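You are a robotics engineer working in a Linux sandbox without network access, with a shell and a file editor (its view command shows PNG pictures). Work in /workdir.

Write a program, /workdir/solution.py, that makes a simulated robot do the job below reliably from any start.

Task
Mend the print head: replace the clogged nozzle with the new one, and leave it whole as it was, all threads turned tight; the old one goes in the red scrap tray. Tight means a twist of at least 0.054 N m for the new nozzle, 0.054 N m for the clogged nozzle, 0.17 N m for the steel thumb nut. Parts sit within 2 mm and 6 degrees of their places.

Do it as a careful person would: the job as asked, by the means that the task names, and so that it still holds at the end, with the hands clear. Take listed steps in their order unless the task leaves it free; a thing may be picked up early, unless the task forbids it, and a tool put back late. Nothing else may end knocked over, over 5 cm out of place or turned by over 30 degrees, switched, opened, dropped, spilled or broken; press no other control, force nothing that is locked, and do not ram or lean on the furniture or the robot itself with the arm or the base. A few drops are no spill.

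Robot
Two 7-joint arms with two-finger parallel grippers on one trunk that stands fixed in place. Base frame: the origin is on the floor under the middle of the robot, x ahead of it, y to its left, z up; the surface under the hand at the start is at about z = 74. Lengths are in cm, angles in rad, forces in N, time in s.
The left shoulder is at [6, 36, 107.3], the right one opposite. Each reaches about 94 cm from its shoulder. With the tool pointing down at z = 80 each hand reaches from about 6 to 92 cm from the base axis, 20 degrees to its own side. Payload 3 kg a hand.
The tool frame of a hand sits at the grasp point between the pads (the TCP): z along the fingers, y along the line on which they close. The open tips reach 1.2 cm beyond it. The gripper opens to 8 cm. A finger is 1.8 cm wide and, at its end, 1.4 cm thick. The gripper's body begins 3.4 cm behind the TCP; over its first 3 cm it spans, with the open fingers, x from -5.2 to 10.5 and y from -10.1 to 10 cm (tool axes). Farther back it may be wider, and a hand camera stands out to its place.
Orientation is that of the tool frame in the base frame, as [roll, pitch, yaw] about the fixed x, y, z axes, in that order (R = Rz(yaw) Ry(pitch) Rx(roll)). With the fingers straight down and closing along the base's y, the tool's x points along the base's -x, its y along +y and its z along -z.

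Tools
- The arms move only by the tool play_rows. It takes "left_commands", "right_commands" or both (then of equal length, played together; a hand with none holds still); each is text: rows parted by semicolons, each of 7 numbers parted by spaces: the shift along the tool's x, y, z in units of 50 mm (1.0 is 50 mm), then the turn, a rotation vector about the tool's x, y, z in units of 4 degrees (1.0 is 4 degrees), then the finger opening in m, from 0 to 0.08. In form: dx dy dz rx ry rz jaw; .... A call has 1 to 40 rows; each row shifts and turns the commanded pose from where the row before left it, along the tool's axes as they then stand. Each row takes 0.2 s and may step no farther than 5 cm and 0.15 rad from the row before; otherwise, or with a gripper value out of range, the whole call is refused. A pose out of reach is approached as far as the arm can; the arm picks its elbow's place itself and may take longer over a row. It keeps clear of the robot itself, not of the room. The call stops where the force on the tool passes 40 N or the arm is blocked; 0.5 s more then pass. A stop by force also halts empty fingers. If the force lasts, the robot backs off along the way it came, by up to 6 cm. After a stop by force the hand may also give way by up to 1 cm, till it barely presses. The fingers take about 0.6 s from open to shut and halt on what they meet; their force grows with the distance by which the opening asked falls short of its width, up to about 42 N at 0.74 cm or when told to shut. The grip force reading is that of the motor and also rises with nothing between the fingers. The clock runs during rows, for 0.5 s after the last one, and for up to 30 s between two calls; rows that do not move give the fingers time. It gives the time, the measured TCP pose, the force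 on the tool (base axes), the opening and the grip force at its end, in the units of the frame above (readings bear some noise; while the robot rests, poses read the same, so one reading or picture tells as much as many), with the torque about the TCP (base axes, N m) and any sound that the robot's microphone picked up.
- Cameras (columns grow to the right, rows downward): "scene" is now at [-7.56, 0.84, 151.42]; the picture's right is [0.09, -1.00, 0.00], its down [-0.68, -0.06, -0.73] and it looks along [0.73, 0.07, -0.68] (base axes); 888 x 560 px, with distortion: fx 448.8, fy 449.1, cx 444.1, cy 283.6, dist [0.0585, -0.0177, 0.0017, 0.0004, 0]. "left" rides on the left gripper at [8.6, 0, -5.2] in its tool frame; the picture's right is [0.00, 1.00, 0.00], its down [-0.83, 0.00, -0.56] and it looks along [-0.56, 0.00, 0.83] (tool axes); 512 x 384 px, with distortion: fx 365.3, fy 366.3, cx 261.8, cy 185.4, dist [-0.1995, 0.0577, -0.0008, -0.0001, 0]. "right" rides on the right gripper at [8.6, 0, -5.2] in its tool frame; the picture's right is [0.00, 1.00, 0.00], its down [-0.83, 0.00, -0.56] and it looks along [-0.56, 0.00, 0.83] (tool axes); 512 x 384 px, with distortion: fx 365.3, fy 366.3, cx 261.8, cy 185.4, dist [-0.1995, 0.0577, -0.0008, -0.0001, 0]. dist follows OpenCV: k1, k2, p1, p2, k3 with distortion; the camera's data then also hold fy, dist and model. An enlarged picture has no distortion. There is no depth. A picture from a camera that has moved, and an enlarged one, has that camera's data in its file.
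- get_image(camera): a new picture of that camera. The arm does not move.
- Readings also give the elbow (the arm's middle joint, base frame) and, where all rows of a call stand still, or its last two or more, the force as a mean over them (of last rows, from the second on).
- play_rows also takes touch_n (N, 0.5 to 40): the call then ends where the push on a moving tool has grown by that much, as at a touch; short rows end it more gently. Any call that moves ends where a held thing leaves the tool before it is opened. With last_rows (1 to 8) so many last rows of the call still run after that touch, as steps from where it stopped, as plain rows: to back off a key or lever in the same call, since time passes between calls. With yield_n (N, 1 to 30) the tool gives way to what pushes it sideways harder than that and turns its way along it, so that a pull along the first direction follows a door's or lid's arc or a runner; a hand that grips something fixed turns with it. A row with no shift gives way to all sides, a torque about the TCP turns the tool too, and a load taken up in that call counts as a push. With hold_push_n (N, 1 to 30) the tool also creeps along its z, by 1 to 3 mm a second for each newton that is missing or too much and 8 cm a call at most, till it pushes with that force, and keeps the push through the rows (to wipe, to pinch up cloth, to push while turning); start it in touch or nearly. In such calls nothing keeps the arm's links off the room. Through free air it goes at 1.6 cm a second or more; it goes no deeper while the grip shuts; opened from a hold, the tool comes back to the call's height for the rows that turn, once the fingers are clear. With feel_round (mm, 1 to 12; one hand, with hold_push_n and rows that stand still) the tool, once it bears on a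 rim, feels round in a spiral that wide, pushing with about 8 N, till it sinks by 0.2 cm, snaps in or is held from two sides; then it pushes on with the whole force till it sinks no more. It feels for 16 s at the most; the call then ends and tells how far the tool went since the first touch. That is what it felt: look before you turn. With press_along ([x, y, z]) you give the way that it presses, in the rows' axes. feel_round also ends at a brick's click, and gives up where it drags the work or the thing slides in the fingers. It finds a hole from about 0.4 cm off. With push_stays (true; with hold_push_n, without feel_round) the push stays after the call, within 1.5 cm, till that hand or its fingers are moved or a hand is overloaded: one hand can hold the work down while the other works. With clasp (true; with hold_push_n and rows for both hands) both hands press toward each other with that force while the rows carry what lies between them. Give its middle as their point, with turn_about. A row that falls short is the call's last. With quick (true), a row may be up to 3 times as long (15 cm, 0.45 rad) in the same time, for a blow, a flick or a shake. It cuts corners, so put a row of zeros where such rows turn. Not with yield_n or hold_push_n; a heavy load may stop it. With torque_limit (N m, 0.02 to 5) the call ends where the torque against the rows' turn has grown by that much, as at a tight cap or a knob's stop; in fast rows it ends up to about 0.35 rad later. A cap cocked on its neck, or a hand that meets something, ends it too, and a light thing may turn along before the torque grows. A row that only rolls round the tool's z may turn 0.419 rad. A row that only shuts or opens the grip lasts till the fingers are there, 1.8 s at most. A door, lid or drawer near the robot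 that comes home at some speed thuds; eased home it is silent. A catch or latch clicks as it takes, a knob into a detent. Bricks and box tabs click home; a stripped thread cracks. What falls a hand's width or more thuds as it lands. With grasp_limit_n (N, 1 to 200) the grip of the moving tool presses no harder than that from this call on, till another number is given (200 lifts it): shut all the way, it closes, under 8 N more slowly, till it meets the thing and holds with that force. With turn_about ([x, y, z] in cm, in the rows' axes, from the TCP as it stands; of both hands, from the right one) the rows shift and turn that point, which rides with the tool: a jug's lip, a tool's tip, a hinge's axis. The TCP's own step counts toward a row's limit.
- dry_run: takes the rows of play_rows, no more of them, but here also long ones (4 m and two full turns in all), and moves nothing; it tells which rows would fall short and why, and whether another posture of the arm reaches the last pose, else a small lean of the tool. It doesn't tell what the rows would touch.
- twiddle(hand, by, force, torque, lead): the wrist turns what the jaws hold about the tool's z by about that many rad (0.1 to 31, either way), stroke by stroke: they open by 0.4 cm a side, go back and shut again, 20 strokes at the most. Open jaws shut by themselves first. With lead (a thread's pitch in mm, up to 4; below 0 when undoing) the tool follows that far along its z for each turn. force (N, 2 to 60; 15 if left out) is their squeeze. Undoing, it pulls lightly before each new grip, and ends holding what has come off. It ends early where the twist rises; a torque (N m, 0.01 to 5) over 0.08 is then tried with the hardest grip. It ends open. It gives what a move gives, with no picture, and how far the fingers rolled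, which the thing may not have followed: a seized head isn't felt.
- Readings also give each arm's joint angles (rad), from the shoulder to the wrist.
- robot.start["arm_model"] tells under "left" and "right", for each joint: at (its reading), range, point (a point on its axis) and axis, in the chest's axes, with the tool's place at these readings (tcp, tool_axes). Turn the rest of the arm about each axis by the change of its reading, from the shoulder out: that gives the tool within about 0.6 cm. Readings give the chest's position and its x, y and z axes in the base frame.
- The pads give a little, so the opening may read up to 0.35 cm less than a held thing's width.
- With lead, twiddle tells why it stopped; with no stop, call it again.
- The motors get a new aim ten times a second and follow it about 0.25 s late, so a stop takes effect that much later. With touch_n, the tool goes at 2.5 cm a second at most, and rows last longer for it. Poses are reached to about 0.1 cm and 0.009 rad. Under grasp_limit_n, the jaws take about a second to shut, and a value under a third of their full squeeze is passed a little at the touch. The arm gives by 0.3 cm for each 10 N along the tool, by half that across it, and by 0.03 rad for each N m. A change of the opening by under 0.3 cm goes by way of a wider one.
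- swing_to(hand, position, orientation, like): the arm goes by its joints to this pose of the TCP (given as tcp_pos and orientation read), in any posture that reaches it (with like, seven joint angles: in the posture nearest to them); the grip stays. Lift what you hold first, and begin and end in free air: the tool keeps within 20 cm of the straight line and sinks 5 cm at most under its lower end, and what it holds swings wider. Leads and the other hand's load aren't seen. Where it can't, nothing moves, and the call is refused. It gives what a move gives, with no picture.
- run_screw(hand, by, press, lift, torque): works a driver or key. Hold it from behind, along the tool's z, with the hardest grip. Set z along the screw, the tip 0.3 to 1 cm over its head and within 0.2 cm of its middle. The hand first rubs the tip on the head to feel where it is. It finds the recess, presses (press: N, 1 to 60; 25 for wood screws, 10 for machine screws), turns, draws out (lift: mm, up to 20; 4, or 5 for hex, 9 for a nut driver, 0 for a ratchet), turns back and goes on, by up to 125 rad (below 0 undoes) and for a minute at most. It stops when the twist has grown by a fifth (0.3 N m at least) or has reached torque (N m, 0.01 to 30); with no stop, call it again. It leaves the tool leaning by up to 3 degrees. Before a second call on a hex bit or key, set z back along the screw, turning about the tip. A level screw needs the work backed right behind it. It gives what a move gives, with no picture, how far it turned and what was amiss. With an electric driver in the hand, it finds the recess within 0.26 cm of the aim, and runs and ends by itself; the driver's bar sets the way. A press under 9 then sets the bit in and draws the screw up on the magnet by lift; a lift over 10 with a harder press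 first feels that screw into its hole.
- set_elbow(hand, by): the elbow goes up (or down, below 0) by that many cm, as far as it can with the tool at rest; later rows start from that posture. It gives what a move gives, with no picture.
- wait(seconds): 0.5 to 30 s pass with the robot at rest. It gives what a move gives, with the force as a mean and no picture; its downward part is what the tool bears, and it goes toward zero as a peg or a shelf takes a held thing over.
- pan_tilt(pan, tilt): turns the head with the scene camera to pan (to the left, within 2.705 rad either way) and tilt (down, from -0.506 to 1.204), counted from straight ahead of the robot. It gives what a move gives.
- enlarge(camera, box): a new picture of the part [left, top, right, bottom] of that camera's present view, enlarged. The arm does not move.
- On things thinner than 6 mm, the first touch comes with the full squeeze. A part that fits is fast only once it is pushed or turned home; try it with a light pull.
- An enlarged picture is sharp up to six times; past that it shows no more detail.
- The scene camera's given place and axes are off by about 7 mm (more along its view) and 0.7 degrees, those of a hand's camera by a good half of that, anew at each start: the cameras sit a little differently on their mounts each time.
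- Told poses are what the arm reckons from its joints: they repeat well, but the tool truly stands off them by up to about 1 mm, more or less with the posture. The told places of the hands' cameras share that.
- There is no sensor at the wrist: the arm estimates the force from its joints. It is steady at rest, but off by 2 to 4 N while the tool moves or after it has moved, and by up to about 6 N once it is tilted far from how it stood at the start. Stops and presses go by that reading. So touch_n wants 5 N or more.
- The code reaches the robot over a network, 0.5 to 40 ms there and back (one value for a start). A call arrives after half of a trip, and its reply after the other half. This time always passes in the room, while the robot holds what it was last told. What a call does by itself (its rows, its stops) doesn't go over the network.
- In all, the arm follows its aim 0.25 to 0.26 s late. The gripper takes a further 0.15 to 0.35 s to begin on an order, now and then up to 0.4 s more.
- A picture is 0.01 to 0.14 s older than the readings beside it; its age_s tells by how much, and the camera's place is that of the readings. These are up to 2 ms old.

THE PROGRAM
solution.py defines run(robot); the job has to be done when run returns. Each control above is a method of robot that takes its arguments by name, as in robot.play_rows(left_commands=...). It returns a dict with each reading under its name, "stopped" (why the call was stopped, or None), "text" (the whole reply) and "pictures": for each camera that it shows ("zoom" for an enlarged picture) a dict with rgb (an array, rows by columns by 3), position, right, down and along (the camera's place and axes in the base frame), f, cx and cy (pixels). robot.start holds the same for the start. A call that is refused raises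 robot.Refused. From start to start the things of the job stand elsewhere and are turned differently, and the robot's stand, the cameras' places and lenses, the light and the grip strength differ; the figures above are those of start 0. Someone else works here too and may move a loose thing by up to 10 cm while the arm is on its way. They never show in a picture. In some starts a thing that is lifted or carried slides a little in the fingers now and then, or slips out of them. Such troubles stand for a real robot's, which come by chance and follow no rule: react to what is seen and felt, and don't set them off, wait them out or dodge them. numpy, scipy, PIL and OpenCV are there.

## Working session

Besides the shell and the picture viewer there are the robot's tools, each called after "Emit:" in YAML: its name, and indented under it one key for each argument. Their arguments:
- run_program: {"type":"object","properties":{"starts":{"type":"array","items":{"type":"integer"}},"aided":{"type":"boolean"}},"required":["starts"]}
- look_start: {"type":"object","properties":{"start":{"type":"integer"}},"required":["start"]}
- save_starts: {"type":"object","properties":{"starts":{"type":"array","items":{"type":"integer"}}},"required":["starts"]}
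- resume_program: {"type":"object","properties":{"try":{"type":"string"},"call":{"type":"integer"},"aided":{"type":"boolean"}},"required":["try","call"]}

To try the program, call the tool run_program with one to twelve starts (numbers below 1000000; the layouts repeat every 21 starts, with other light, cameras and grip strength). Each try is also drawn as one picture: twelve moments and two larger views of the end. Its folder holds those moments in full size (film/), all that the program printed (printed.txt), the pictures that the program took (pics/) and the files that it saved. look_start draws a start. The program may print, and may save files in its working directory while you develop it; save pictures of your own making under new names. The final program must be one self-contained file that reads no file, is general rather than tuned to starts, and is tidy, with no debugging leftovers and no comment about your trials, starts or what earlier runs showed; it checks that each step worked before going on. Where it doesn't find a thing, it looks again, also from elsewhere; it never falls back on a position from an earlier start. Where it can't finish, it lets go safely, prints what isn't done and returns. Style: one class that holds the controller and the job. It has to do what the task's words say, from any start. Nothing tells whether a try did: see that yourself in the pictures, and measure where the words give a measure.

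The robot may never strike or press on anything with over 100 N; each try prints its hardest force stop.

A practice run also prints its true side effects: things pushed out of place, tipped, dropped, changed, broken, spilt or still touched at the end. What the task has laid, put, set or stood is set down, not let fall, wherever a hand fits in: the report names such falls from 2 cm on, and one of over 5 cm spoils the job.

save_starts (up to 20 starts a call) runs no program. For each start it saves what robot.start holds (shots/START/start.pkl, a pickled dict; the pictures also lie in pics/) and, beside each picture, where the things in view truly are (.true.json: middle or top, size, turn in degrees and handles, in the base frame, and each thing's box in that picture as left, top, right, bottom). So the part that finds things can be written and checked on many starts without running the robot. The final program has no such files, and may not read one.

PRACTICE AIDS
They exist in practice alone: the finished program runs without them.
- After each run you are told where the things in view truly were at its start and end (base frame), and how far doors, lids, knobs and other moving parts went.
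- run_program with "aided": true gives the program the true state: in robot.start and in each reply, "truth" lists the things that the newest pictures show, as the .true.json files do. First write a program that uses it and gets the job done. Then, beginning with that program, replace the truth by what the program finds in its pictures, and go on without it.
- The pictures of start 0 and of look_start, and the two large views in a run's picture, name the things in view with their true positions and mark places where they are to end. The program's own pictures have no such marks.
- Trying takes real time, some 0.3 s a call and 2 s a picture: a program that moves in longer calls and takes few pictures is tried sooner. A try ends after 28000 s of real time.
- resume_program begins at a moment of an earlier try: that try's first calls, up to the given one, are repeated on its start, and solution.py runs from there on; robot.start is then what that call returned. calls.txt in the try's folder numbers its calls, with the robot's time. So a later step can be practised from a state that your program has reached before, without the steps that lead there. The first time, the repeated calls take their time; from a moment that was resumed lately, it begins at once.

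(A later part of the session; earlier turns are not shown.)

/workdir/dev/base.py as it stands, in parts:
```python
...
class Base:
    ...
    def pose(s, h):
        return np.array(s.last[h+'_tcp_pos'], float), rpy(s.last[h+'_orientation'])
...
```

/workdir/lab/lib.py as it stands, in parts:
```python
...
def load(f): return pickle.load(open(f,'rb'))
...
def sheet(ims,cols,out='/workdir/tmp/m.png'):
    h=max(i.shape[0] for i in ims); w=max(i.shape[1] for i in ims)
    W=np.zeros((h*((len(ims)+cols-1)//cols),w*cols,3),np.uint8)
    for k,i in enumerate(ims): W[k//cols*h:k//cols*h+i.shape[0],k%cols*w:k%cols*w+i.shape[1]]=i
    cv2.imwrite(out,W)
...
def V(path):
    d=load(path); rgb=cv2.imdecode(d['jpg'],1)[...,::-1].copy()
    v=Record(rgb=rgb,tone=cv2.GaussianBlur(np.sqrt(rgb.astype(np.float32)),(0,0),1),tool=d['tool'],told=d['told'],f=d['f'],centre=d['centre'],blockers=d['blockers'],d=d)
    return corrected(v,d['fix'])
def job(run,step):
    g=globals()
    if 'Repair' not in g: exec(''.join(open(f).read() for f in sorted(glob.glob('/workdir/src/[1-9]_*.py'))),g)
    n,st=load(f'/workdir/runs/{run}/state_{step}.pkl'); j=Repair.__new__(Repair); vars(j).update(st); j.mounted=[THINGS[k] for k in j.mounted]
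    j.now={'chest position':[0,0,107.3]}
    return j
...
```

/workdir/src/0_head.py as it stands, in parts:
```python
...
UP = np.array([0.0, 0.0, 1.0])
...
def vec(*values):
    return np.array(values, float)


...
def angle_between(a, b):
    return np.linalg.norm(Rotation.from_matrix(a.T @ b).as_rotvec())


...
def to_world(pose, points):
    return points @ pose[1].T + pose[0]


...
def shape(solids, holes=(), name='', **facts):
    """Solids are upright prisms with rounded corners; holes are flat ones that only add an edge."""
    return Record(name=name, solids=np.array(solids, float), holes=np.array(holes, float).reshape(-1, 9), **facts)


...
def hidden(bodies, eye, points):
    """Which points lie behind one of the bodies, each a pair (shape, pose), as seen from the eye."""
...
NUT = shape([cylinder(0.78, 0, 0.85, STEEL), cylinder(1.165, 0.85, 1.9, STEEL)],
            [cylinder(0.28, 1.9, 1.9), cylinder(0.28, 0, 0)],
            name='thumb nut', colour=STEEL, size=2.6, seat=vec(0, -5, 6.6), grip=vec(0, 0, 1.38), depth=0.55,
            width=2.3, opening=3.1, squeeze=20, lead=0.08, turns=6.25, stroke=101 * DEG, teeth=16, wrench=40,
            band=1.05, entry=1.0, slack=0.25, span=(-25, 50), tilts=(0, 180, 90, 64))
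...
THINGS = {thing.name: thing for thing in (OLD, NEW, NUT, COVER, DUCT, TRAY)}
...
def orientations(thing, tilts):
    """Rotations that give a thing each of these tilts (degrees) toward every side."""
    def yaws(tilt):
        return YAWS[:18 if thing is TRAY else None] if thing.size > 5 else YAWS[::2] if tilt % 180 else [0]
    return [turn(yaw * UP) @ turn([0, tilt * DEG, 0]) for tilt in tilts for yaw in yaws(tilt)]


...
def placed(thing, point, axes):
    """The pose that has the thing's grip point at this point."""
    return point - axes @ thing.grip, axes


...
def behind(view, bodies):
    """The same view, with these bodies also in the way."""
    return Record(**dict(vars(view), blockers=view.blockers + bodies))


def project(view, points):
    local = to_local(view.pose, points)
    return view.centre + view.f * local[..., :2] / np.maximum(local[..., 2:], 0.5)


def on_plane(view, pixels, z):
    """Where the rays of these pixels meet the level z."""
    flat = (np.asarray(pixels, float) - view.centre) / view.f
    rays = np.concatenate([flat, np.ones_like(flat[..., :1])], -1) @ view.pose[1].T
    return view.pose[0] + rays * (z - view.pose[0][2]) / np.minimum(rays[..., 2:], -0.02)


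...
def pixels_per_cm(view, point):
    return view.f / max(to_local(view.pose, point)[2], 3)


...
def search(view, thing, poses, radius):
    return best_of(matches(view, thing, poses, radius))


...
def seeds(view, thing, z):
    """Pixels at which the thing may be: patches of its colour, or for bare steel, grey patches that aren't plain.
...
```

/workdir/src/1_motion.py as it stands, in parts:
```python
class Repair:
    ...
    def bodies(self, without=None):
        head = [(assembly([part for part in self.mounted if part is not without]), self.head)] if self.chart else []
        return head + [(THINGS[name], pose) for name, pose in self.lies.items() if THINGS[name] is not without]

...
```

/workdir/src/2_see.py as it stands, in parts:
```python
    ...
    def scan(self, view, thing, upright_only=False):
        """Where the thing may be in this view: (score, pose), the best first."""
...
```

View /workdir/tmp/m.png

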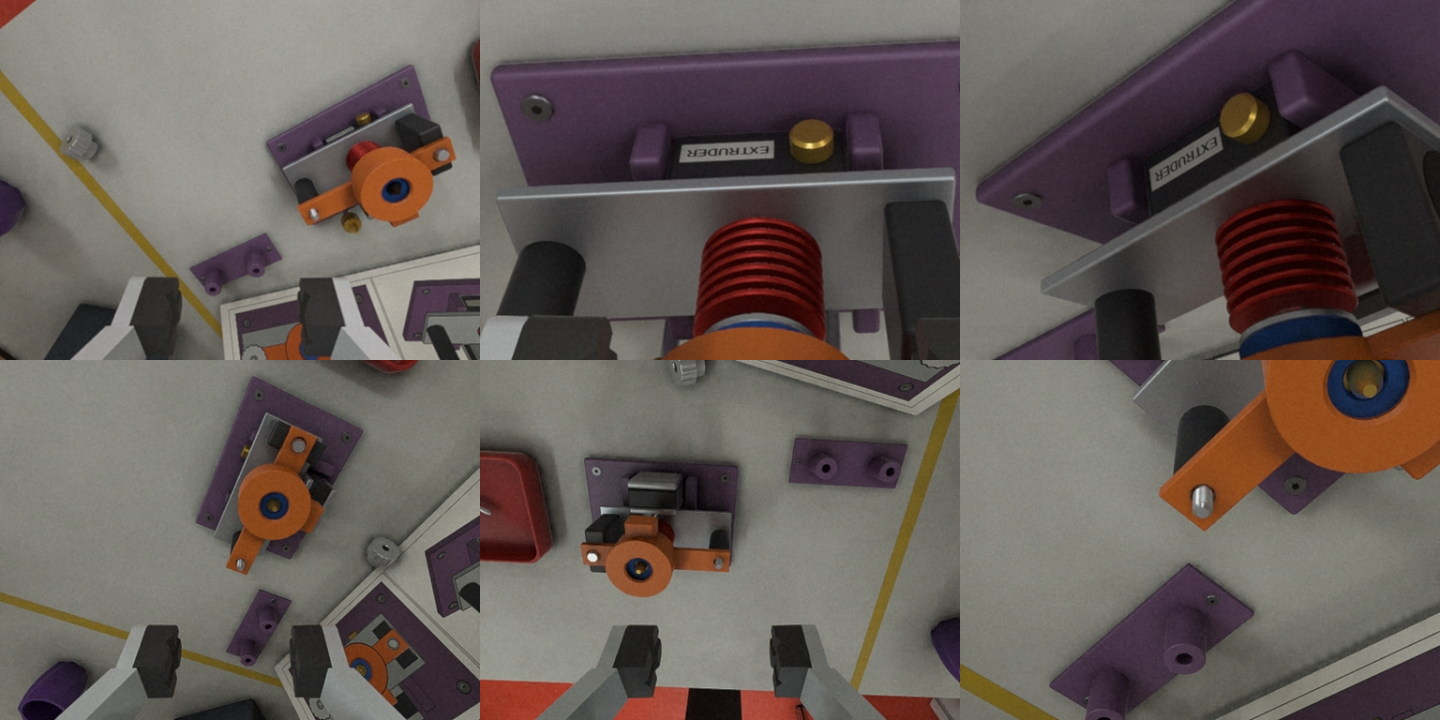

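```bash
cd /workdir && cat > lab/t35.py <<'E'
exec(open('/workdir/lab/lib.py').read())
import re,os
def cases(pats,name='thumb nut',tname='steel thumb nut'):
    out=[]
    for d in sorted(sum((glob.glob('runs/'+a) for a in pats),[])):
        if not os.path.exists(d+'/state_1.pkl'): continue
        log=open(d+'/log.txt').read(); seen=set()
        for n in re.findall(r'scan %s v(\d+)'%name,log):
            try: w=load(f'{d}/view_{n}.pkl')
            except: continue
            if w['who'] not in('outlooks',): continue
            t=w['truth'].get(tname)
            if not t or t['centre'][2]<73: continue
            v=V(f'{d}/view_{n}.pkl'); c=vec(*t['centre']); u=project(v,c)
            if (u<12).any() or (u>vec(*v.rgb.shape[1::-1])-12).any(): continue
            j=job(d[5:],1); j.head=w['head']; j.mounted=[THINGS[k] for k in w['mounted']]; j.lies=w['lies']
            if hidden(v.blockers+j.bodies(THINGS[name]),v.pose[0],c[None]+0.5*UP)[0]: continue
            key=(tuple(np.round(c)),w['camera']=='scene',len([k for k in seen if k[0]==tuple(np.round(c))])<3 and n)
            if key in seen: continue
            seen.add(key); out.append((d[5:]+':'+n,j,v,c))
    return out
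if __name__=='__main__':
  for key,j,v,c in cases(sys.argv[1:]):
    t0=time.time(); b=behind(v,j.bodies(NUT)); S=seeds(b,NUT,75.4); u=project(v,c); s=pixels_per_cm(v,c)
    near=[k for k,p in enumerate(S) if np.linalg.norm(p-u)<1.2*s]
    r=j.scan(v,NUT); hit=[k for k,(sc,p) in enumerate(r) if np.linalg.norm(project(v,to_world(p,NUT.grip))-u)<1.0*s]
    ways=[placed(NUT,on_plane(v,u,c[2]),sp) for sp in orientations(NUT,NUT.tilts)]
    print(key,v.d['camera'][0],c,'seeds',len(S),'near',near[:3],'rank',hit[:1],'top %.2f'%(r[0][0] if r else 0),'at truth %.2f'%search(b,NUT,ways,0.9)[0],'%.0fs'%(time.time()-t0),flush=True)
E
time python3 lab/t35.py '039*' '040*' '042*'
```

```text
039_start44:353 r [ 73.8 -20.6  75.1] seeds 129 near [27, 33] rank [8] top 0.39 at truth 0.39 10s
039_start52:108 l [74.3 -2.  74.9] seeds 102 near [7, 8] rank [0] top 0.57 at truth 0.57 9s
039_start52:461 l [71.  -6.4 74.9] seeds 122 near [4, 7, 9] rank [0] top 0.66 at truth 0.66 11s
039_start52:487 l [71.1 -6.5 74.9] seeds 123 near [3, 6, 8] rank [0] top 0.68 at truth 0.67 11s
039_start52:511 l [71.  -6.5 74.9] seeds 120 near [4, 6, 9] rank [0] top 0.64 at truth 0.65 12s
039_start52:536 l [71.  -6.6 74.9] seeds 123 near [3, 6, 8] rank [0] top 0.72 at truth 0.65 11s
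039_start52:561 l [70.9 -6.4 74.9] seeds 127 near [4, 6, 8] rank [0] top 0.67 at truth 0.67 10s
039_start56:117 l [69.3 -4.1 74.9] seeds 94 near [8] rank [0] top 0.48 at truth 0.50 11s
039_start63:91 r [69.8 -8.7 74.9] seeds 104 near [2, 5] rank [0] top 0.56 at truth 0.51 11s
039_start63:280 r [70.3 -8.3 74.9] seeds 114 near [9] rank [0] top 0.51 at truth 0.48 10s
040_start52:104 l [74.7 -0.8 75.4] seeds 125 near [7, 10] rank [0] top 0.47 at truth 0.37 12s
040_start52:550 l [74.7 -0.8 75.4] seeds 134 near [5, 6, 7] rank [0] top 0.52 at truth 0.41 11s
040_start52:577 l [74.7 -0.8 75.4] seeds 134 near [4, 5, 7] rank [0] top 0.56 at truth 0.48 11s
040_start52:610 r [71.1 -7.5 74.9] seeds 117 near [6, 9] rank [0] top 0.61 at truth 0.56 10s
040_start52:634 l [71.3 -7.1 75.1] seeds 78 near [3, 7] rank [0] top 0.39 at truth 0.35 11s
040_start54:470 r [ 67.6 -10.1  83.1] seeds 102 near [0] rank [0] top 0.70 at truth 0.70 11s
040_start64:95 l [74.4 -3.8 74.9] seeds 67 near [0] rank [0] top 0.56 at truth 0.56 11s
040_start64:280 l [67.5 -3.9 74.9] seeds 86 near [0] rank [0] top 0.64 at truth 0.64 11s
040_start64:308 l [71.3 -7.5 75.1] seeds 70 near [1, 6] rank [0] top 0.40 at truth 0.38 12s
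040_start64:392 s [ 94.9 -20.4  75.1] seeds 195 near [] rank [] top 0.28 at truth 0.36 10s
040_start64:475 r [ 94.9 -20.4  75.1] seeds 98 near [91, 96] rank [] top 0.33 at truth 0.34 10s
040_start65:93 r [ 74.2 -26.5  75.2] seeds 126 near [22, 25] rank [0] top 0.36 at truth 0.32 13s
040_start65:290 r [ 67.9 -19.8  74.9] seeds 112 near [1, 3, 4] rank [0] top 0.46 at truth 0.48 8s
040_start65:320 r [ 71.  -25.8  74.9] seeds 127 near [76, 94] rank [] top 0.40 at truth 0.68 9s
040_start65:344 r [ 71.  -25.8  74.9] seeds 102 near [31, 32] rank [2] top 0.51 at truth 0.52 7s
040_start65:369 r [ 71.2 -26.   74.9] seeds 129 near [5, 7] rank [0] top 0.54 at truth 0.55 6s
040_start65:393 r [ 67.  -19.   75.1] seeds 107 near [2, 4, 6] rank [0] top 0.39 at truth 0.37 7s
040_start66:340 r [69.3 -6.4 74.9] seeds 105 near [9, 16] rank [0] top 0.55 at truth 0.55 7s
042_start44:306 r [ 76.7 -24.   74.9] seeds 129 near [33] rank [] top 0.36 at truth 0.69 7s
042_start44:337 r [ 76.7 -24.   74.9] seeds 109 near [30, 33] rank [] top 0.49 at truth 0.63 8s
042_start44:375 s [ 76.7 -24.   74.9] seeds 160 near [60, 61] rank [] top 0.39 at truth 0.42 8s
042_start52:106 l [ 64.6 -13.3  75.1] seeds 154 near [62, 74] rank [] top 0.31 at truth 0.34 12s
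042_start64:93 l [74.3 -3.7 74.9] seeds 116 near [0] rank [0] top 0.61 at truth 0.63 11s
042_start64:293 l [68.5 -5.3 74.9] seeds 87 near [0] rank [0] top 0.67 at truth 0.59 9s
042_start64:322 l [71.6 -7.7 75.1] seeds 94 near [4, 7] rank [0] top 0.46 at truth 0.44 9s
042_start64:347 l [71.6 -7.7 75.1] seeds 84 near [0] rank [0] top 0.45 at truth 0.44 9s
042_start64:377 l [72.2 -6.6 74.9] seeds 96 near [4, 7] rank [0] top 0.45 at truth 0.44 7s
042_start72:359 l [71.9  3.2 74.9] seeds 95 near [9, 11] rank [0] top 0.52 at truth 0.50 9s
042_start72:380 l [72.   3.1 74.9] seeds 90 near [8, 10, 14] rank [0] top 0.60 at truth 0.58 9s
042_start73:310 l [88.2  3.8 75.1] seeds 90 near [] rank [] top 0.37 at truth 0.51 9s
042_start73:354 s [88.2  3.8 75.1] seeds 142 near [] rank [] top 0.36 at truth 0.40 9s
042_start73:417 r [88.2  3.8 75.1] seeds 112 near [] rank [] top 0.43 at truth 0.36 11s
042_start73:451 r [88.2  3.8 75.1] seeds 94 near [] rank [] top 0.35 at truth 0.56 12s
real	7m7.780s
user	7m2.584s
sys	0m3.322s
```

```bash
cd /workdir && cat > lab/t36.py <<'E'
exec(open('/workdir/lab/lib.py').read())
ims=[]
for a in ('042_start73:354','042_start44:375','040_start64:392'):
    run,n=a.split(':'); j=job(run,1); v=V(f'runs/{run}/view_{n}.pkl'); e=j.chart.view
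    print(v.rgb.shape,e.rgb.shape,v.f,e.f,v.centre,e.centre, v.told[0]-e.told[0], angle_between(v.told[1],e.told[1]))
    M=np.array([[v.f/e.f,0,v.centre[0]-e.centre[0]*v.f/e.f],[0,v.f/e.f,v.centre[1]-e.centre[1]*v.f/e.f]])
    w=cv2.warpAffine(e.tone,M,v.rgb.shape[1::-1]); d=v.tone-w; d-=cv2.GaussianBlur(d,(0,0),12)
    d=np.abs(d).mean(-1); print(np.percentile(d,[50,90,99]))
    ims+=[v.rgb[...,::-1],cv2.cvtColor(np.uint8(np.clip(d*300,0,255)),cv2.COLOR_GRAY2BGR)]
sheet(ims,2)
E
python3 lab/t36.py
```

```text
Traceback (most recent call last):
  File "/workdir/lab/t36.py", line 4, in <module>
    run,n=a.split(':'); j=job(run,1); v=V(f'runs/{run}/view_{n}.pkl'); e=j.chart.view
                                        ~^^^^^^^^^^^^^^^^^^^^^^^^^^^^
  File "<string>", line 21, in V
  File "<string>", line 4, in load
FileNotFoundError: [Errno 2] No such file or directory: 'runs/<function run at 0x7fe5464f4220>/view_354.pkl'
```

```bash
cd /workdir; ls; wc -l src/*; cat src/3_job.py
```

```text
dev
lab
pics
runs
shots
solution.py
src
src_v1
src_v2
src_v3
start0
tmp
  704 src/0_head.py
  263 src/1_motion.py
  270 src/2_see.py
  495 src/3_job.py
 1732 total

    # ------------------------------------------------------------ handling

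    def seat(self, part, rise=0.0):
        return to_world(self.head, part.seat + rise * UP), self.head[1]

    def grasp_cost(self, hand, point, yaw, pitch, roll):
        axes = attitude(yaw, pitch, roll)
        return (0.2 * abs(pitch) + 0.3 * (abs(roll) > 0.01) + 2.5 * abs(roll) + 2.5 * (hand != self.main)
                + 0.1 * self.unwound(hand, point, yaw)[1]
                + sum(3 * max(0, 1 - angle_between(axes, miss) / 0.6) for miss in self.misses))

    def grasps(self, part, pose, hands, attitudes, holds):
        """Options for choose: each attitude with each hold, which shifts the part across and out of the fingers."""
        centre, options = to_world(pose, part.grip), []
        floor = to_world(pose, wire(part, 0.3))[:, 2].min()
        seen = self.in_sight(centre, [station_at(centre + 4.5 * UP, *angles) for angles in attitudes], part)
        for angles, clear in zip(attitudes, seen):
            axes, cost = attitude(*angles), 2 * (not clear)
            upright = upright_pitch(pose[1][:, 2] @ axes)
            if part is not OLD:
                cost += (0.6 * (abs(upright) > 0.05) + 0.7 * abs(upright)
                         + 5 * abs(upright - np.clip(upright, *vec(*part.span) * DEG)))
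            costs = {hand: cost + self.grasp_cost(hand, centre, *angles) for hand in hands}
            for aside, out in holds:
                position = centre - axes @ vec(aside, 0, part.depth + out)
                position[2] = max(position[2], floor + lowest_height(axes, part.opening))
                hold = purchase(part, relative((position, axes), pose))
                options += [(costs[hand] + abs(aside) + 2 * out + 8 * max(0, 0.6 - hold), hand,
                             station_at(position, *angles), None) for hand in hands if hold > 0.3]
        return options

    def plan_grasp(self, part, pose, near=None):
        """The best way to take a loose part squarely: a coarse search, unless a plan is at hand, then a fine one."""
        obstacles, yaws = self.obstacles(part.opening, part), grip_yaws(part, pose)
        if near is None and len(yaws):
            attitudes = list(product(yaws, np.arange(-30, 51, 10) * DEG, np.arange(-20, 21, 10) * DEG))
            near = self.choose(self.grasps(part, pose, SIDE, attitudes, [(0, 0), (0.45, 0.2), (-0.45, 0.2)]), obstacles)
        if near is None:
            return None
        yaw, pitch, roll = near.station[3:]
        steps = vec(0, -5, 5) * DEG
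        yaws = yaw + steps if len(yaws) > 2 else [min(yaws, key=lambda other: abs(wrap(other - yaw)))]
        attitudes = list(product(yaws, pitch + steps, np.clip(roll + steps, -20 * DEG, 20 * DEG)))
        holds = list(product((0, 0.3, -0.3, 0.55, -0.55), (0, 0.2)))
        plan = self.choose(self.grasps(part, pose, [near.hand], attitudes, holds), obstacles)
        return plan if plan and plan.gap > 0 else None

    def plan_makeshift(self, part, least):
        """A way to take a part by any two sides, only to move it, if one costs less than this; extra is the opening."""
        pose, best = self.lies[part.name], None
        points, centre = to_world(pose, skin(part, 0.3)[0]), to_world(pose, part.grip)
        floor, top = points[:, 2].min(), points[:, 2].max()
        for yaw, aside in product(heading(pose[1][:, 2]) + YAWS[:18], (0, 0.5, -0.5)):
            x, y, _ = to_local((centre, turn(yaw * UP)), points).T
            sides = np.percentile(y[np.abs(x - aside) < 0.95], (0, 100))
            opening, options = np.ptp(sides) + 0.8, []
            for angles in product((yaw, yaw + np.pi), np.arange(-30, 51, 10) * DEG, vec(0, -10, 10, -20, 20) * DEG):
                axes = attitude(*angles)
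                position = centre + turn(yaw * UP) @ vec(aside, sides.mean(), 0) - 0.7 * axes[:, 2]
                lift = max(floor + lowest_height(axes, opening), top - 1.5) - position[2]
                options += [(abs(aside) + 4 * max(0, lift * (top - floor < 3)) + abs(np.sin(2 * (yaw - heading(pose[1][:, 2]))))
                             + self.grasp_cost(hand, centre, *angles), hand,
                             station_at(position + max(0, lift) * UP, *angles), opening) for hand in SIDE]
            plan = self.choose(options, self.obstacles(opening, part), least) if opening < 7.5 else None
            if plan and plan.gap > 0:
                best, least = plan, plan.cost
        return best

    def placings(self, point, yaws, pitch, roll=0.0, resting=True):
        """Options for choose that bring the held part to rest on a point, or else its grip point there."""
        part, pose = self.held.part, self.held.pose
        centre = to_world(pose, part.grip)
        if resting:
            point = point - UP * ((to_world(pose, wire(part, 0.3)) - centre) @ attitude(0, pitch, roll)[2]).min()
        now = self.station()[3]
        return [(0.1 * abs(self.unwound(self.hand, point, yaw)[0] - now), self.hand,
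                 station_at(point - attitude(yaw, pitch, roll) @ centre, yaw, pitch, roll), None) for yaw in yaws]

    def close_on(self, part, pose, square=True):
        """Shuts the fingers on a part that rests in this pose; tells whether they hold it."""
        self.set_jaw(0.0, part.squeeze)
        pose, width = relative(self.tool(), pose), self.width()
        if not (part.width - 0.25 if square else 0.3) < width < np.ptp(to_world(pose, wire(part, 0.3))[:, 1]) + 0.2:
            return False
        self.held = Record(part=part, pose=squared(part, pose, width) if square else pose, width=width, square=square)
        self.lies.pop(part.name, None)
        return True

    def grip_unchanged(self):
        return self.held.square and self.held.part.width - 0.3 < self.width() < self.held.width + 0.25

    def release_width(self):
        return min(self.width() + self.held.part.opening - self.held.part.width, 8.0)

    def let_go(self):
        """Opens the fingers and leaves upward; gives the pose in which the part was left."""
        opening, pose, self.held = self.release_width(), self.load_pose(), None
        self.set_jaw(opening)
        self.glide(drawn_back(self.station(), 3.5), 0.75)
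        return pose

    def pick_up(self, part, just_found):
        """Takes a loose part; tells whether the hand holds it."""
        plan = None
        for height, radius in ((8, 2.5), (3.5, 0.8)):
            plan = self.plan_grasp(part, self.lies[part.name], plan)
            trouble = plan.cramp + 3 * len(self.misses) if plan else 30
            if trouble > 8:
                plan = self.plan_makeshift(part, trouble - 2) or plan
            if plan is None:
                raise RuntimeError('there is no room to take the %s' % part.name)
            self.engage(plan.hand)
            before = self.lies[part.name]
            self.set_jaw(plan.extra or part.opening + 0.6 * (plan.known > 0.9 and before[1][2, 2] > 0.9))
            if not self.travel(drawn_back(plan.station, height)):
                return self.miss(part, plan.station)
            if not self.close_look(part, radius, 0.35 if just_found else 0.55):
                return self.miss(part, plan.station) if just_found else False
            if plan.extra:
                break
        pose = self.lies[part.name]
        station = plan.station + station_at(to_world(pose, part.grip) - to_world(before, part.grip),
                                            Rotation.from_matrix(pose[1] @ before[1].T).as_rotvec()[2])
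        self.glide(drawn_back(station, 3.5), 1.5)
        self.settle(drawn_back(station, 3.5), 0.05)
        if self.lower(station, 7) < 0.15:
            self.settle(station)
            if self.close_on(part, pose, square=not plan.extra):
                self.misses = []
                self.glide(drawn_back(station, 3.5), 0.5)
                return bool(self.held)
        return self.miss(part, station)

    def miss(self, part, station):
        """Backs off after a grasp that failed, and notes to try another."""
        self.misses.append(attitude(*station[3:]))
        if not self.jaw[self.hand]:
            self.set_jaw(np.clip(self.width() + 0.8, part.opening, 8.0))
        self.glide(drawn_back(self.station(), 4), 1.0)
        if part.name in self.lies:
            self.mislay(part)
        return False

    def lower_load(self, station, beyond):
        """Carries the part over a station and lowers it; gives how far above the station it stopped, or None."""
        if self.travel(raised(station, 1.5)) and self.held:
            left = self.lower(station, 5, beyond)
            if self.held:
                return left
        self.glide(raised(self.station(), 2), 1.0)
        return None

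    def free_spots(self, part):
        """Pairs of (cost, point) for the pieces of bare bench round the head that have room for the part."""
        spots = to_world(self.head, np.moveaxis(np.mgrid[-32:32:0.5, -32:32:0.5, 0:1][..., 0], 0, -1))
        bare = np.uint8(sample(self.chart.view, self.chart.bare, spots, 0))
        bench = cv2.fillConvexPoly(0 * bare, cv2.convexHull(cv2.findNonZero(bare)), 1)
        margins, edges = (0.5 * distance_transform_edt(np.pad(mask, 1))[1:-1:3, 1:-1:3].ravel() - part.size / 2
                          for mask in (bare, bench))
        spots = spots[::3, ::3].reshape(-1, 3)
        gaps = np.min([distance(thing.solids, to_local(pose, spots)) for thing, pose in self.bodies()], 0) - part.size / 2
        costs = (0.12 * np.linalg.norm(spots - self.head[0], axis=1) + 0.03 * np.linalg.norm(spots, axis=1)
                 + 0.3 * np.maximum(0, 4 - margins) + 0.6 * np.maximum(0, 5 - gaps) + 0.25 * np.maximum(0, 12 - edges))
        return [(costs[k], spots[k]) for k in costs.argsort() if margins[k] > 0.5 and gaps[k] > 2]

    def leans(self):
        """The (pitch, roll) in which the held part may be left on the bench, the best first.

        Where the hand cannot stand it up, a nozzle is laid flat, and a stouter part is left to tip toward upright.
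        """
        part, axis = self.held.part, self.held.pose[1][:, 2]
        upright = upright_pitch(axis)
        if part is DUCT and abs(axis[1]) > 0.7:
            return [(self.station()[4], -np.sign(axis[1]) * roll) for roll in (0.55, 0.4)]
        if not self.held.square:
            return [self.station()[4:]]
        if part in (OLD, NEW):
            return [(upright, 0), (upright - np.sign(upright) * np.pi / 2, 0)]
        return [(pitch, 0) for pitch in (upright, *np.clip(upright, *vec(*part.span) * DEG) * vec(1, 0.85, 0.7))]

    def plan_park(self):
        """Where and how to leave the held part; a nozzle that has to lie is turned so that it is easy to take again."""
        part, leans = self.held.part, np.array(self.leans())
        spots, obstacles = self.free_spots(part)[:100], self.obstacles(self.release_width())

        def best(yaws):
            return self.choose([(cost + more + 6 * np.abs(lean - leans[0]).sum(), *rest)
                                for (cost, spot), lean in product(spots, leans) if -0.9 < lean[0] < 1.45
                                for more, *rest in self.placings(spot, yaws, *lean)], obstacles)

        def left_by(plan):
            return compose(pose_of(plan.station), self.held.pose)

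        def with_next_grasp(plan):
            grasp = self.plan_grasp(part, left_by(plan))
            return plan.cost + 2 * (grasp.cost if grasp else 30)

        plan = best(YAWS)
        if plan and part is NEW and left_by(plan)[1][2, 2] < 0.5:
            plan = min([plan, *filter(None, map(best, YAWS[::3, None]))], key=with_next_grasp)
        if plan is None or plan.gap < 0:
            raise RuntimeError('there is no room to put the %s down' % part.name)
        return plan

    def park(self):
        """Sets the held part on free bench and tells whether it stands there."""
        part, left = self.held.part, self.lower_load(self.plan_park().station, 0.8)
        if left is None:
            return False
        sure = self.grip_unchanged() and abs(left) < 0.5 and self.load_pose()[1][2, 2] > np.cos(0.1)
        position, axes = self.let_go()
        self.lies[part.name] = np.r_[position[:2], self.head[0][2]], turn(heading(axes[:, 0]) * UP)
        if not sure:
            self.mislay(part)
        return sure

    def approach_seat(self, part, station):
        """Brings the open fingers round a mounted part, by way of a look at the head."""
        self.take_over(self.main)
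        self.set_jaw(part.opening)
        for _ in range(3):
            self.travel(raised(station, 3.5))
            before = self.head[0]
            self.check_head(self.look(self.hand, self.seat(part)[0], 6))
            station = station + station_at(self.head[0] - before)
            self.settle(raised(station, 3.5), 0.06)
            if self.lower(station, 7) < 0.15:
                self.settle(station)
                return station
        raise RuntimeError('the fingers do not get round the %s' % part.name)

    def pull_off(self, part):
        attitudes = [(yaw, 0, 0) for yaw in grip_yaws(part, self.seat(part))]
        plan = self.choose(self.grasps(part, self.seat(part), [self.main], attitudes, [(0, 0)]),
                           self.obstacles(part.opening, part))
        if plan is None:
            raise RuntimeError('the %s is out of reach' % part.name)
        station = self.approach_seat(part, plan.station)
        self.mounted.remove(part)
        self.lies[part.name] = self.seat(part)
        if self.close_on(part, self.seat(part)):
            self.glide(raised(station, part.entry + 1.5), 0.3)
        else:
            self.miss(part, station)

    # ------------------------------------------------------------ threads

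    def stroke_middle(self, part):
        """The yaw halfway through a stroke: the fingers pass the duct's ring, and the wrist stays in its range."""
        centre = self.seat(part)[0]
        across = [self.unwound(self.main, centre, heading(self.head[1][:, 0]) + a * DEG) for a in (90, -90)]
        return min(across, key=lambda item: item[1])[0]

    def stroke_start(self, part, sense, rise):
        centre = to_world(self.seat(part, rise), part.grip) + self.felt
        return station_at(centre + part.depth * UP, self.stroke_middle(part) - sense * part.stroke / 2)

    def stroke(self, part, sense, rise, press=0.0):
        """Grips the part and turns it one stroke; sense 1 undoes. How it drags the hand tells where its axis is."""
        start = self.stroke_start(part, sense, rise)
        self.believe_reading()
        pressed = [raised(start, -press)] if press else []
        end = raised(start, -press) + station_at(0 * UP, sense * part.stroke)
        way = [start, start] + pressed + between(raised(start, -press), end, 1, 0.41)
        if self.play(way, [part.opening] + [0.0] * (len(way) - 1), grasp_limit_n=part.wrench):
            drag = np.eye(3) - np.outer(attitude(end[3])[:, 0], attitude(start[3])[:, 0])
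            self.felt += 0.4 * np.clip(np.linalg.solve(drag, self.tool()[0] - end[:3]), -0.1, 0.1) * [1, 1, 0]
        return abs(self.width() - part.width) < 0.25

    def wind_back(self, part, sense):
        here = self.station()
        ends = [station_at(here[:3], yaw) for yaw in (here[3], self.stroke_start(part, sense, 0)[3])]
        self.play([here] + between(*ends, 1, 0.41), part.opening)

    def follows(self):
        """Pulls lightly, and tells whether the part in the fingers comes along."""
        here, low = self.station(), self.tool()[0][2]
        for pull in (0.2, 0.45):
            self.glide(raised(here, pull), 0.1)
            if self.tool()[0][2] - low < pull - 0.13:
                self.glide(here, 0.15)
                return False
        return True

    def unscrew(self, part):
        thread, step = part.turns * part.lead, part.lead * part.stroke / (2 * np.pi)
        self.approach_seat(part, self.stroke_start(part, 1, 0))
        for count in range(int(2 * thread / step)):
            if not self.stroke(part, 1, min(count * step, thread)):
                self.mounted.remove(part)
                self.lies[part.name] = self.seat(part)
                return self.miss(part, self.station())
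            if (count + 1.5) * step > thread:
                carried = squared(part, relative(self.tool(), self.seat(part, thread)), part.width)
                if self.follows():
                    self.mounted.remove(part)
                    self.held = Record(part=part, pose=carried, width=part.width, square=True)
                    self.glide(raised(self.station(), part.entry + 1), 0.3)
                    return
            self.wind_back(part, 1)
        raise RuntimeError('the %s does not come off' % part.name)

    def tighten(self, part):
        """Turns the part home till its teeth are seen to stay while the fingers slip; tells whether they do."""
        thread, step = part.turns * part.lead, part.lead * part.stroke / (2 * np.pi)
        self.approach_seat(part, self.stroke_start(part, -1, thread))
        before, still = None, 0
        for count in range(int(2 * thread / step)):
            gripped = self.stroke(part, -1, max(thread - count * step, 0), 0.06 if count < 4 else 0)
            self.wind_back(part, -1)
            if gripped and (count + 4) * step >= thread:
                view = self.look(self.hand, to_world(self.seat(part), part.grip), 2.5)
                teeth = knurl(view, part, fit([view], part, self.seat(part), (0.1, 0.1, 0, 0, 0, 0))[1])
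                still = still + 1 if before is not None and abs(np.angle(teeth / before)) < 1 else 0
                before = teeth
            if not gripped or still >= 2 and (count - 1) * step >= thread:
                break
        self.glide(raised(self.station(), 3.5), 1.0)
        return still >= 2 and self.seen_seated(part)

    # ------------------------------------------------------------ the job

    def seatings(self, rise, yaws):
        """Options for choose that hold the part upright over its seat."""
        part, axes = self.held.part, self.held.pose[1]
        pitch, roll = upright_pitch(axes[:, 2]), -np.arcsin(axes[1, 2])
        if part is DUCT:
            yaws = [heading(self.head[1][:, 0]) - heading(attitude(0, pitch, roll) @ axes[:, 0])]
        return self.placings(to_world(self.seat(part, rise), part.grip), yaws, pitch, roll, resting=False)

    def set_in(self):
        """Lowers the held part into its seat and lets it go; tells whether it went in."""
        part = self.held.part
        if not self.held.square:
            return False
        thread, over = part.turns * part.lead, part.entry + 0.5
        for nudge in NUDGES:
            plan = self.held and self.choose(self.seatings(thread + 0.5 * (part is NEW), YAWS), self.obstacles(part.opening))
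            if not plan or plan.gap < 0.05 or not part.span[0] - 6 < plan.station[4] / DEG < part.span[1] + 6:
                return False
            yaw = plan.station[3]
            if not self.travel(self.seating(over, yaw)) or not self.held:
                continue
            view = self.look(self.hand, self.seat(part, over)[0], 3.5 + 0.4 * part.size)
            if not self.grip_unchanged() or not self.check_load(view):
                return False
            self.check_head(view)
            above, station = (self.seating(rise, yaw) + station_at(turn(yaw * UP)[:, :2] @ nudge)
                              for rise in (over - 0.2, thread))
            self.glide(above, 1.0)
            self.settle(above, 0.04)
            self.heard = ''
            left = self.lower(station, 7 if part is COVER else 5, 0.4) if self.held else 0
            short = left > part.slack or part is COVER and 'snap' not in self.heard
            if self.held and not part.lead and short and left < 1.3:
                self.press([self.station()] * 2, 10, feel_round=3)
                left = self.tool()[0][2] - station[2]
            if self.held and left < part.slack:
                self.lies[part.name] = self.let_go()
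                if self.seen_seated(part, thread):
                    return True
                self.mislay(part)
                return False
            self.glide(raised(above, 0.4), 0.5)
        return False

    def seating(self, rise, yaw):
        station = self.seatings(rise, [yaw])[0][2]
        station[3] = self.unwound(self.hand, station[:3], station[3])[0]
        return station

    def scrap(self):
        """Lays the held part in the tray; tells whether it is there."""
        upright = upright_pitch(self.held.pose[1][:, 2])
        for _ in range(4):
            if TRAY.name not in self.lies:
                self.find(TRAY)
            if not self.held:
                return False
            before = self.lies[TRAY.name][0]
            plan = self.choose([(cost + 2 * abs(np.cos(pitch - upright)) + 0.3 * abs(pitch - 0.4), *rest)
                                for pitch in vec(-25, 0, 25, 35) * DEG
                                for cost, *rest in self.placings(before + 0.4 * UP, YAWS, pitch)],
                               self.obstacles(self.release_width()))
            if plan is None or plan.gap < 0:
                raise RuntimeError('the scrap tray is out of reach')
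            if self.travel(raised(plan.station, 4)) and self.close_look(TRAY, 3, 0.3) and self.held:
                left = self.lower_load(plan.station + station_at(self.lies[TRAY.name][0] - before), 0.1)
                if left is not None and left < 1.2:
                    self.let_go()
                    return True
        return False

    def take_off(self, part):
        if part.lead:
            self.unscrew(part)
        else:
            self.pull_off(part)
        self.put_aside(part)

    def put_aside(self, part):
        """Brings the clogged nozzle to the tray, or another part to free bench, from the hand or from where it lies."""
        for _ in range(ATTEMPTS):
            if not self.held and part.name not in self.lies:
                self.find(part)
                if self.may_stay(part):
                    return
            if (self.held or self.pick_up(part, True)) and (self.scrap() if part is OLD else self.park()):
                return
        raise RuntimeError('the %s could not be put away' % part.name)

    def may_stay(self, part):
        """Whether a part that has slipped may stay where it is: the clogged nozzle in the tray, others low outside it."""
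        pose = self.lies[part.name]
        low = to_world(pose, wire(part, 0.3))[:, 2].max() < self.head[0][2] + 3.5
        if TRAY.name not in self.lies:
            return low and part is not OLD
        outside = (np.abs(to_local(self.lies[TRAY.name], to_world(pose, part.grip))[:2]) - (4.2, 5.2)).max()
        return low and (outside < 0 if part is OLD else outside > 1.4)

    def clear_head(self):
        """Moves a nut that has slipped close to the head onto free bench, while no duct is in the way."""
        if distance(FRAME.solids, to_local(self.head, to_world(self.lies[NUT.name], NUT.grip))) < 2.5:
            self.put_aside(NUT)

    def in_seat(self, part):
        shift, spin = relative(self.seat(part, part.turns * part.lead), self.lies[part.name])
        return np.linalg.norm(shift) < 0.25 and spin[2, 2] > np.cos(5 * DEG) and (part is not DUCT or spin[0, 0] > 0.99)

    def put_on(self, part):
        for _ in range(ATTEMPTS):
            sought = not self.held and part.name not in self.lies
            if sought:
                self.find(part)
            if sought and self.in_seat(part) or (self.held or self.pick_up(part, sought)) and self.set_in():
                del self.lies[part.name]
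                self.mounted.append(part)
                if not part.lead or self.tighten(part):
                    return
                self.unscrew(part)
            elif self.held:
                self.park()
        raise RuntimeError('the %s does not go into its seat' % part.name)

    def inspect(self):
        """Looks whether the duct, which lay loose till the nut went on, is still in its seat; if not, puts it back."""
        for _ in range(2):
            if self.face(self.seat(DUCT)[0], (0, 40, -40, 80), 20) is not None and self.seen_seated(DUCT):
                return
            self.take_off(NUT)
            self.mounted.remove(DUCT)
            self.put_on(DUCT)
            self.put_on(NUT)
        raise RuntimeError('the cooling duct is not seen in its seat')

    def steps(self):
        return ([('survey the bench', self.survey)]
                + [('take off the ' + part.name, partial(self.take_off, part)) for part in (NUT, DUCT, COVER, OLD)]
                + [('clear the bench round the head', self.clear_head)]
                + [('put on the ' + part.name, partial(self.put_on, part)) for part in (NEW, COVER, DUCT, NUT)]
                + [('check the head', self.inspect), ('clear the hands', self.rest)])

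    def give_up(self):
        """Sets down what the hand holds, and takes the hand out of the way."""
        if self.hand is None:
            return
        self.aim[self.hand] = self.tool()
        with suppress(RuntimeError):
            if self.held:
                self.park()
        if self.held:
            self.lower(np.r_[self.station()[:2], self.head[0][2], self.station()[3:]], 5)
        self.held = None
        self.set_jaw(min(self.width() + 1, 8.0))
        self.glide(raised(self.station(), 4), 1.0)
        self.rest()

    def work(self):
        steps = self.steps()
        for done, (_, step) in enumerate(steps):
            try:
                step()
            except (RuntimeError, self.robot.Refused) as trouble:
                print('Stopped: %s. Not done: %s.' % (trouble, '; '.join(name for name, _ in steps[done:])))
                with suppress(RuntimeError, self.robot.Refused):
                    self.give_up()
                return
        print('The nozzle is changed and the print head is together again.')


def run(robot):
    Repair(robot).work()
```

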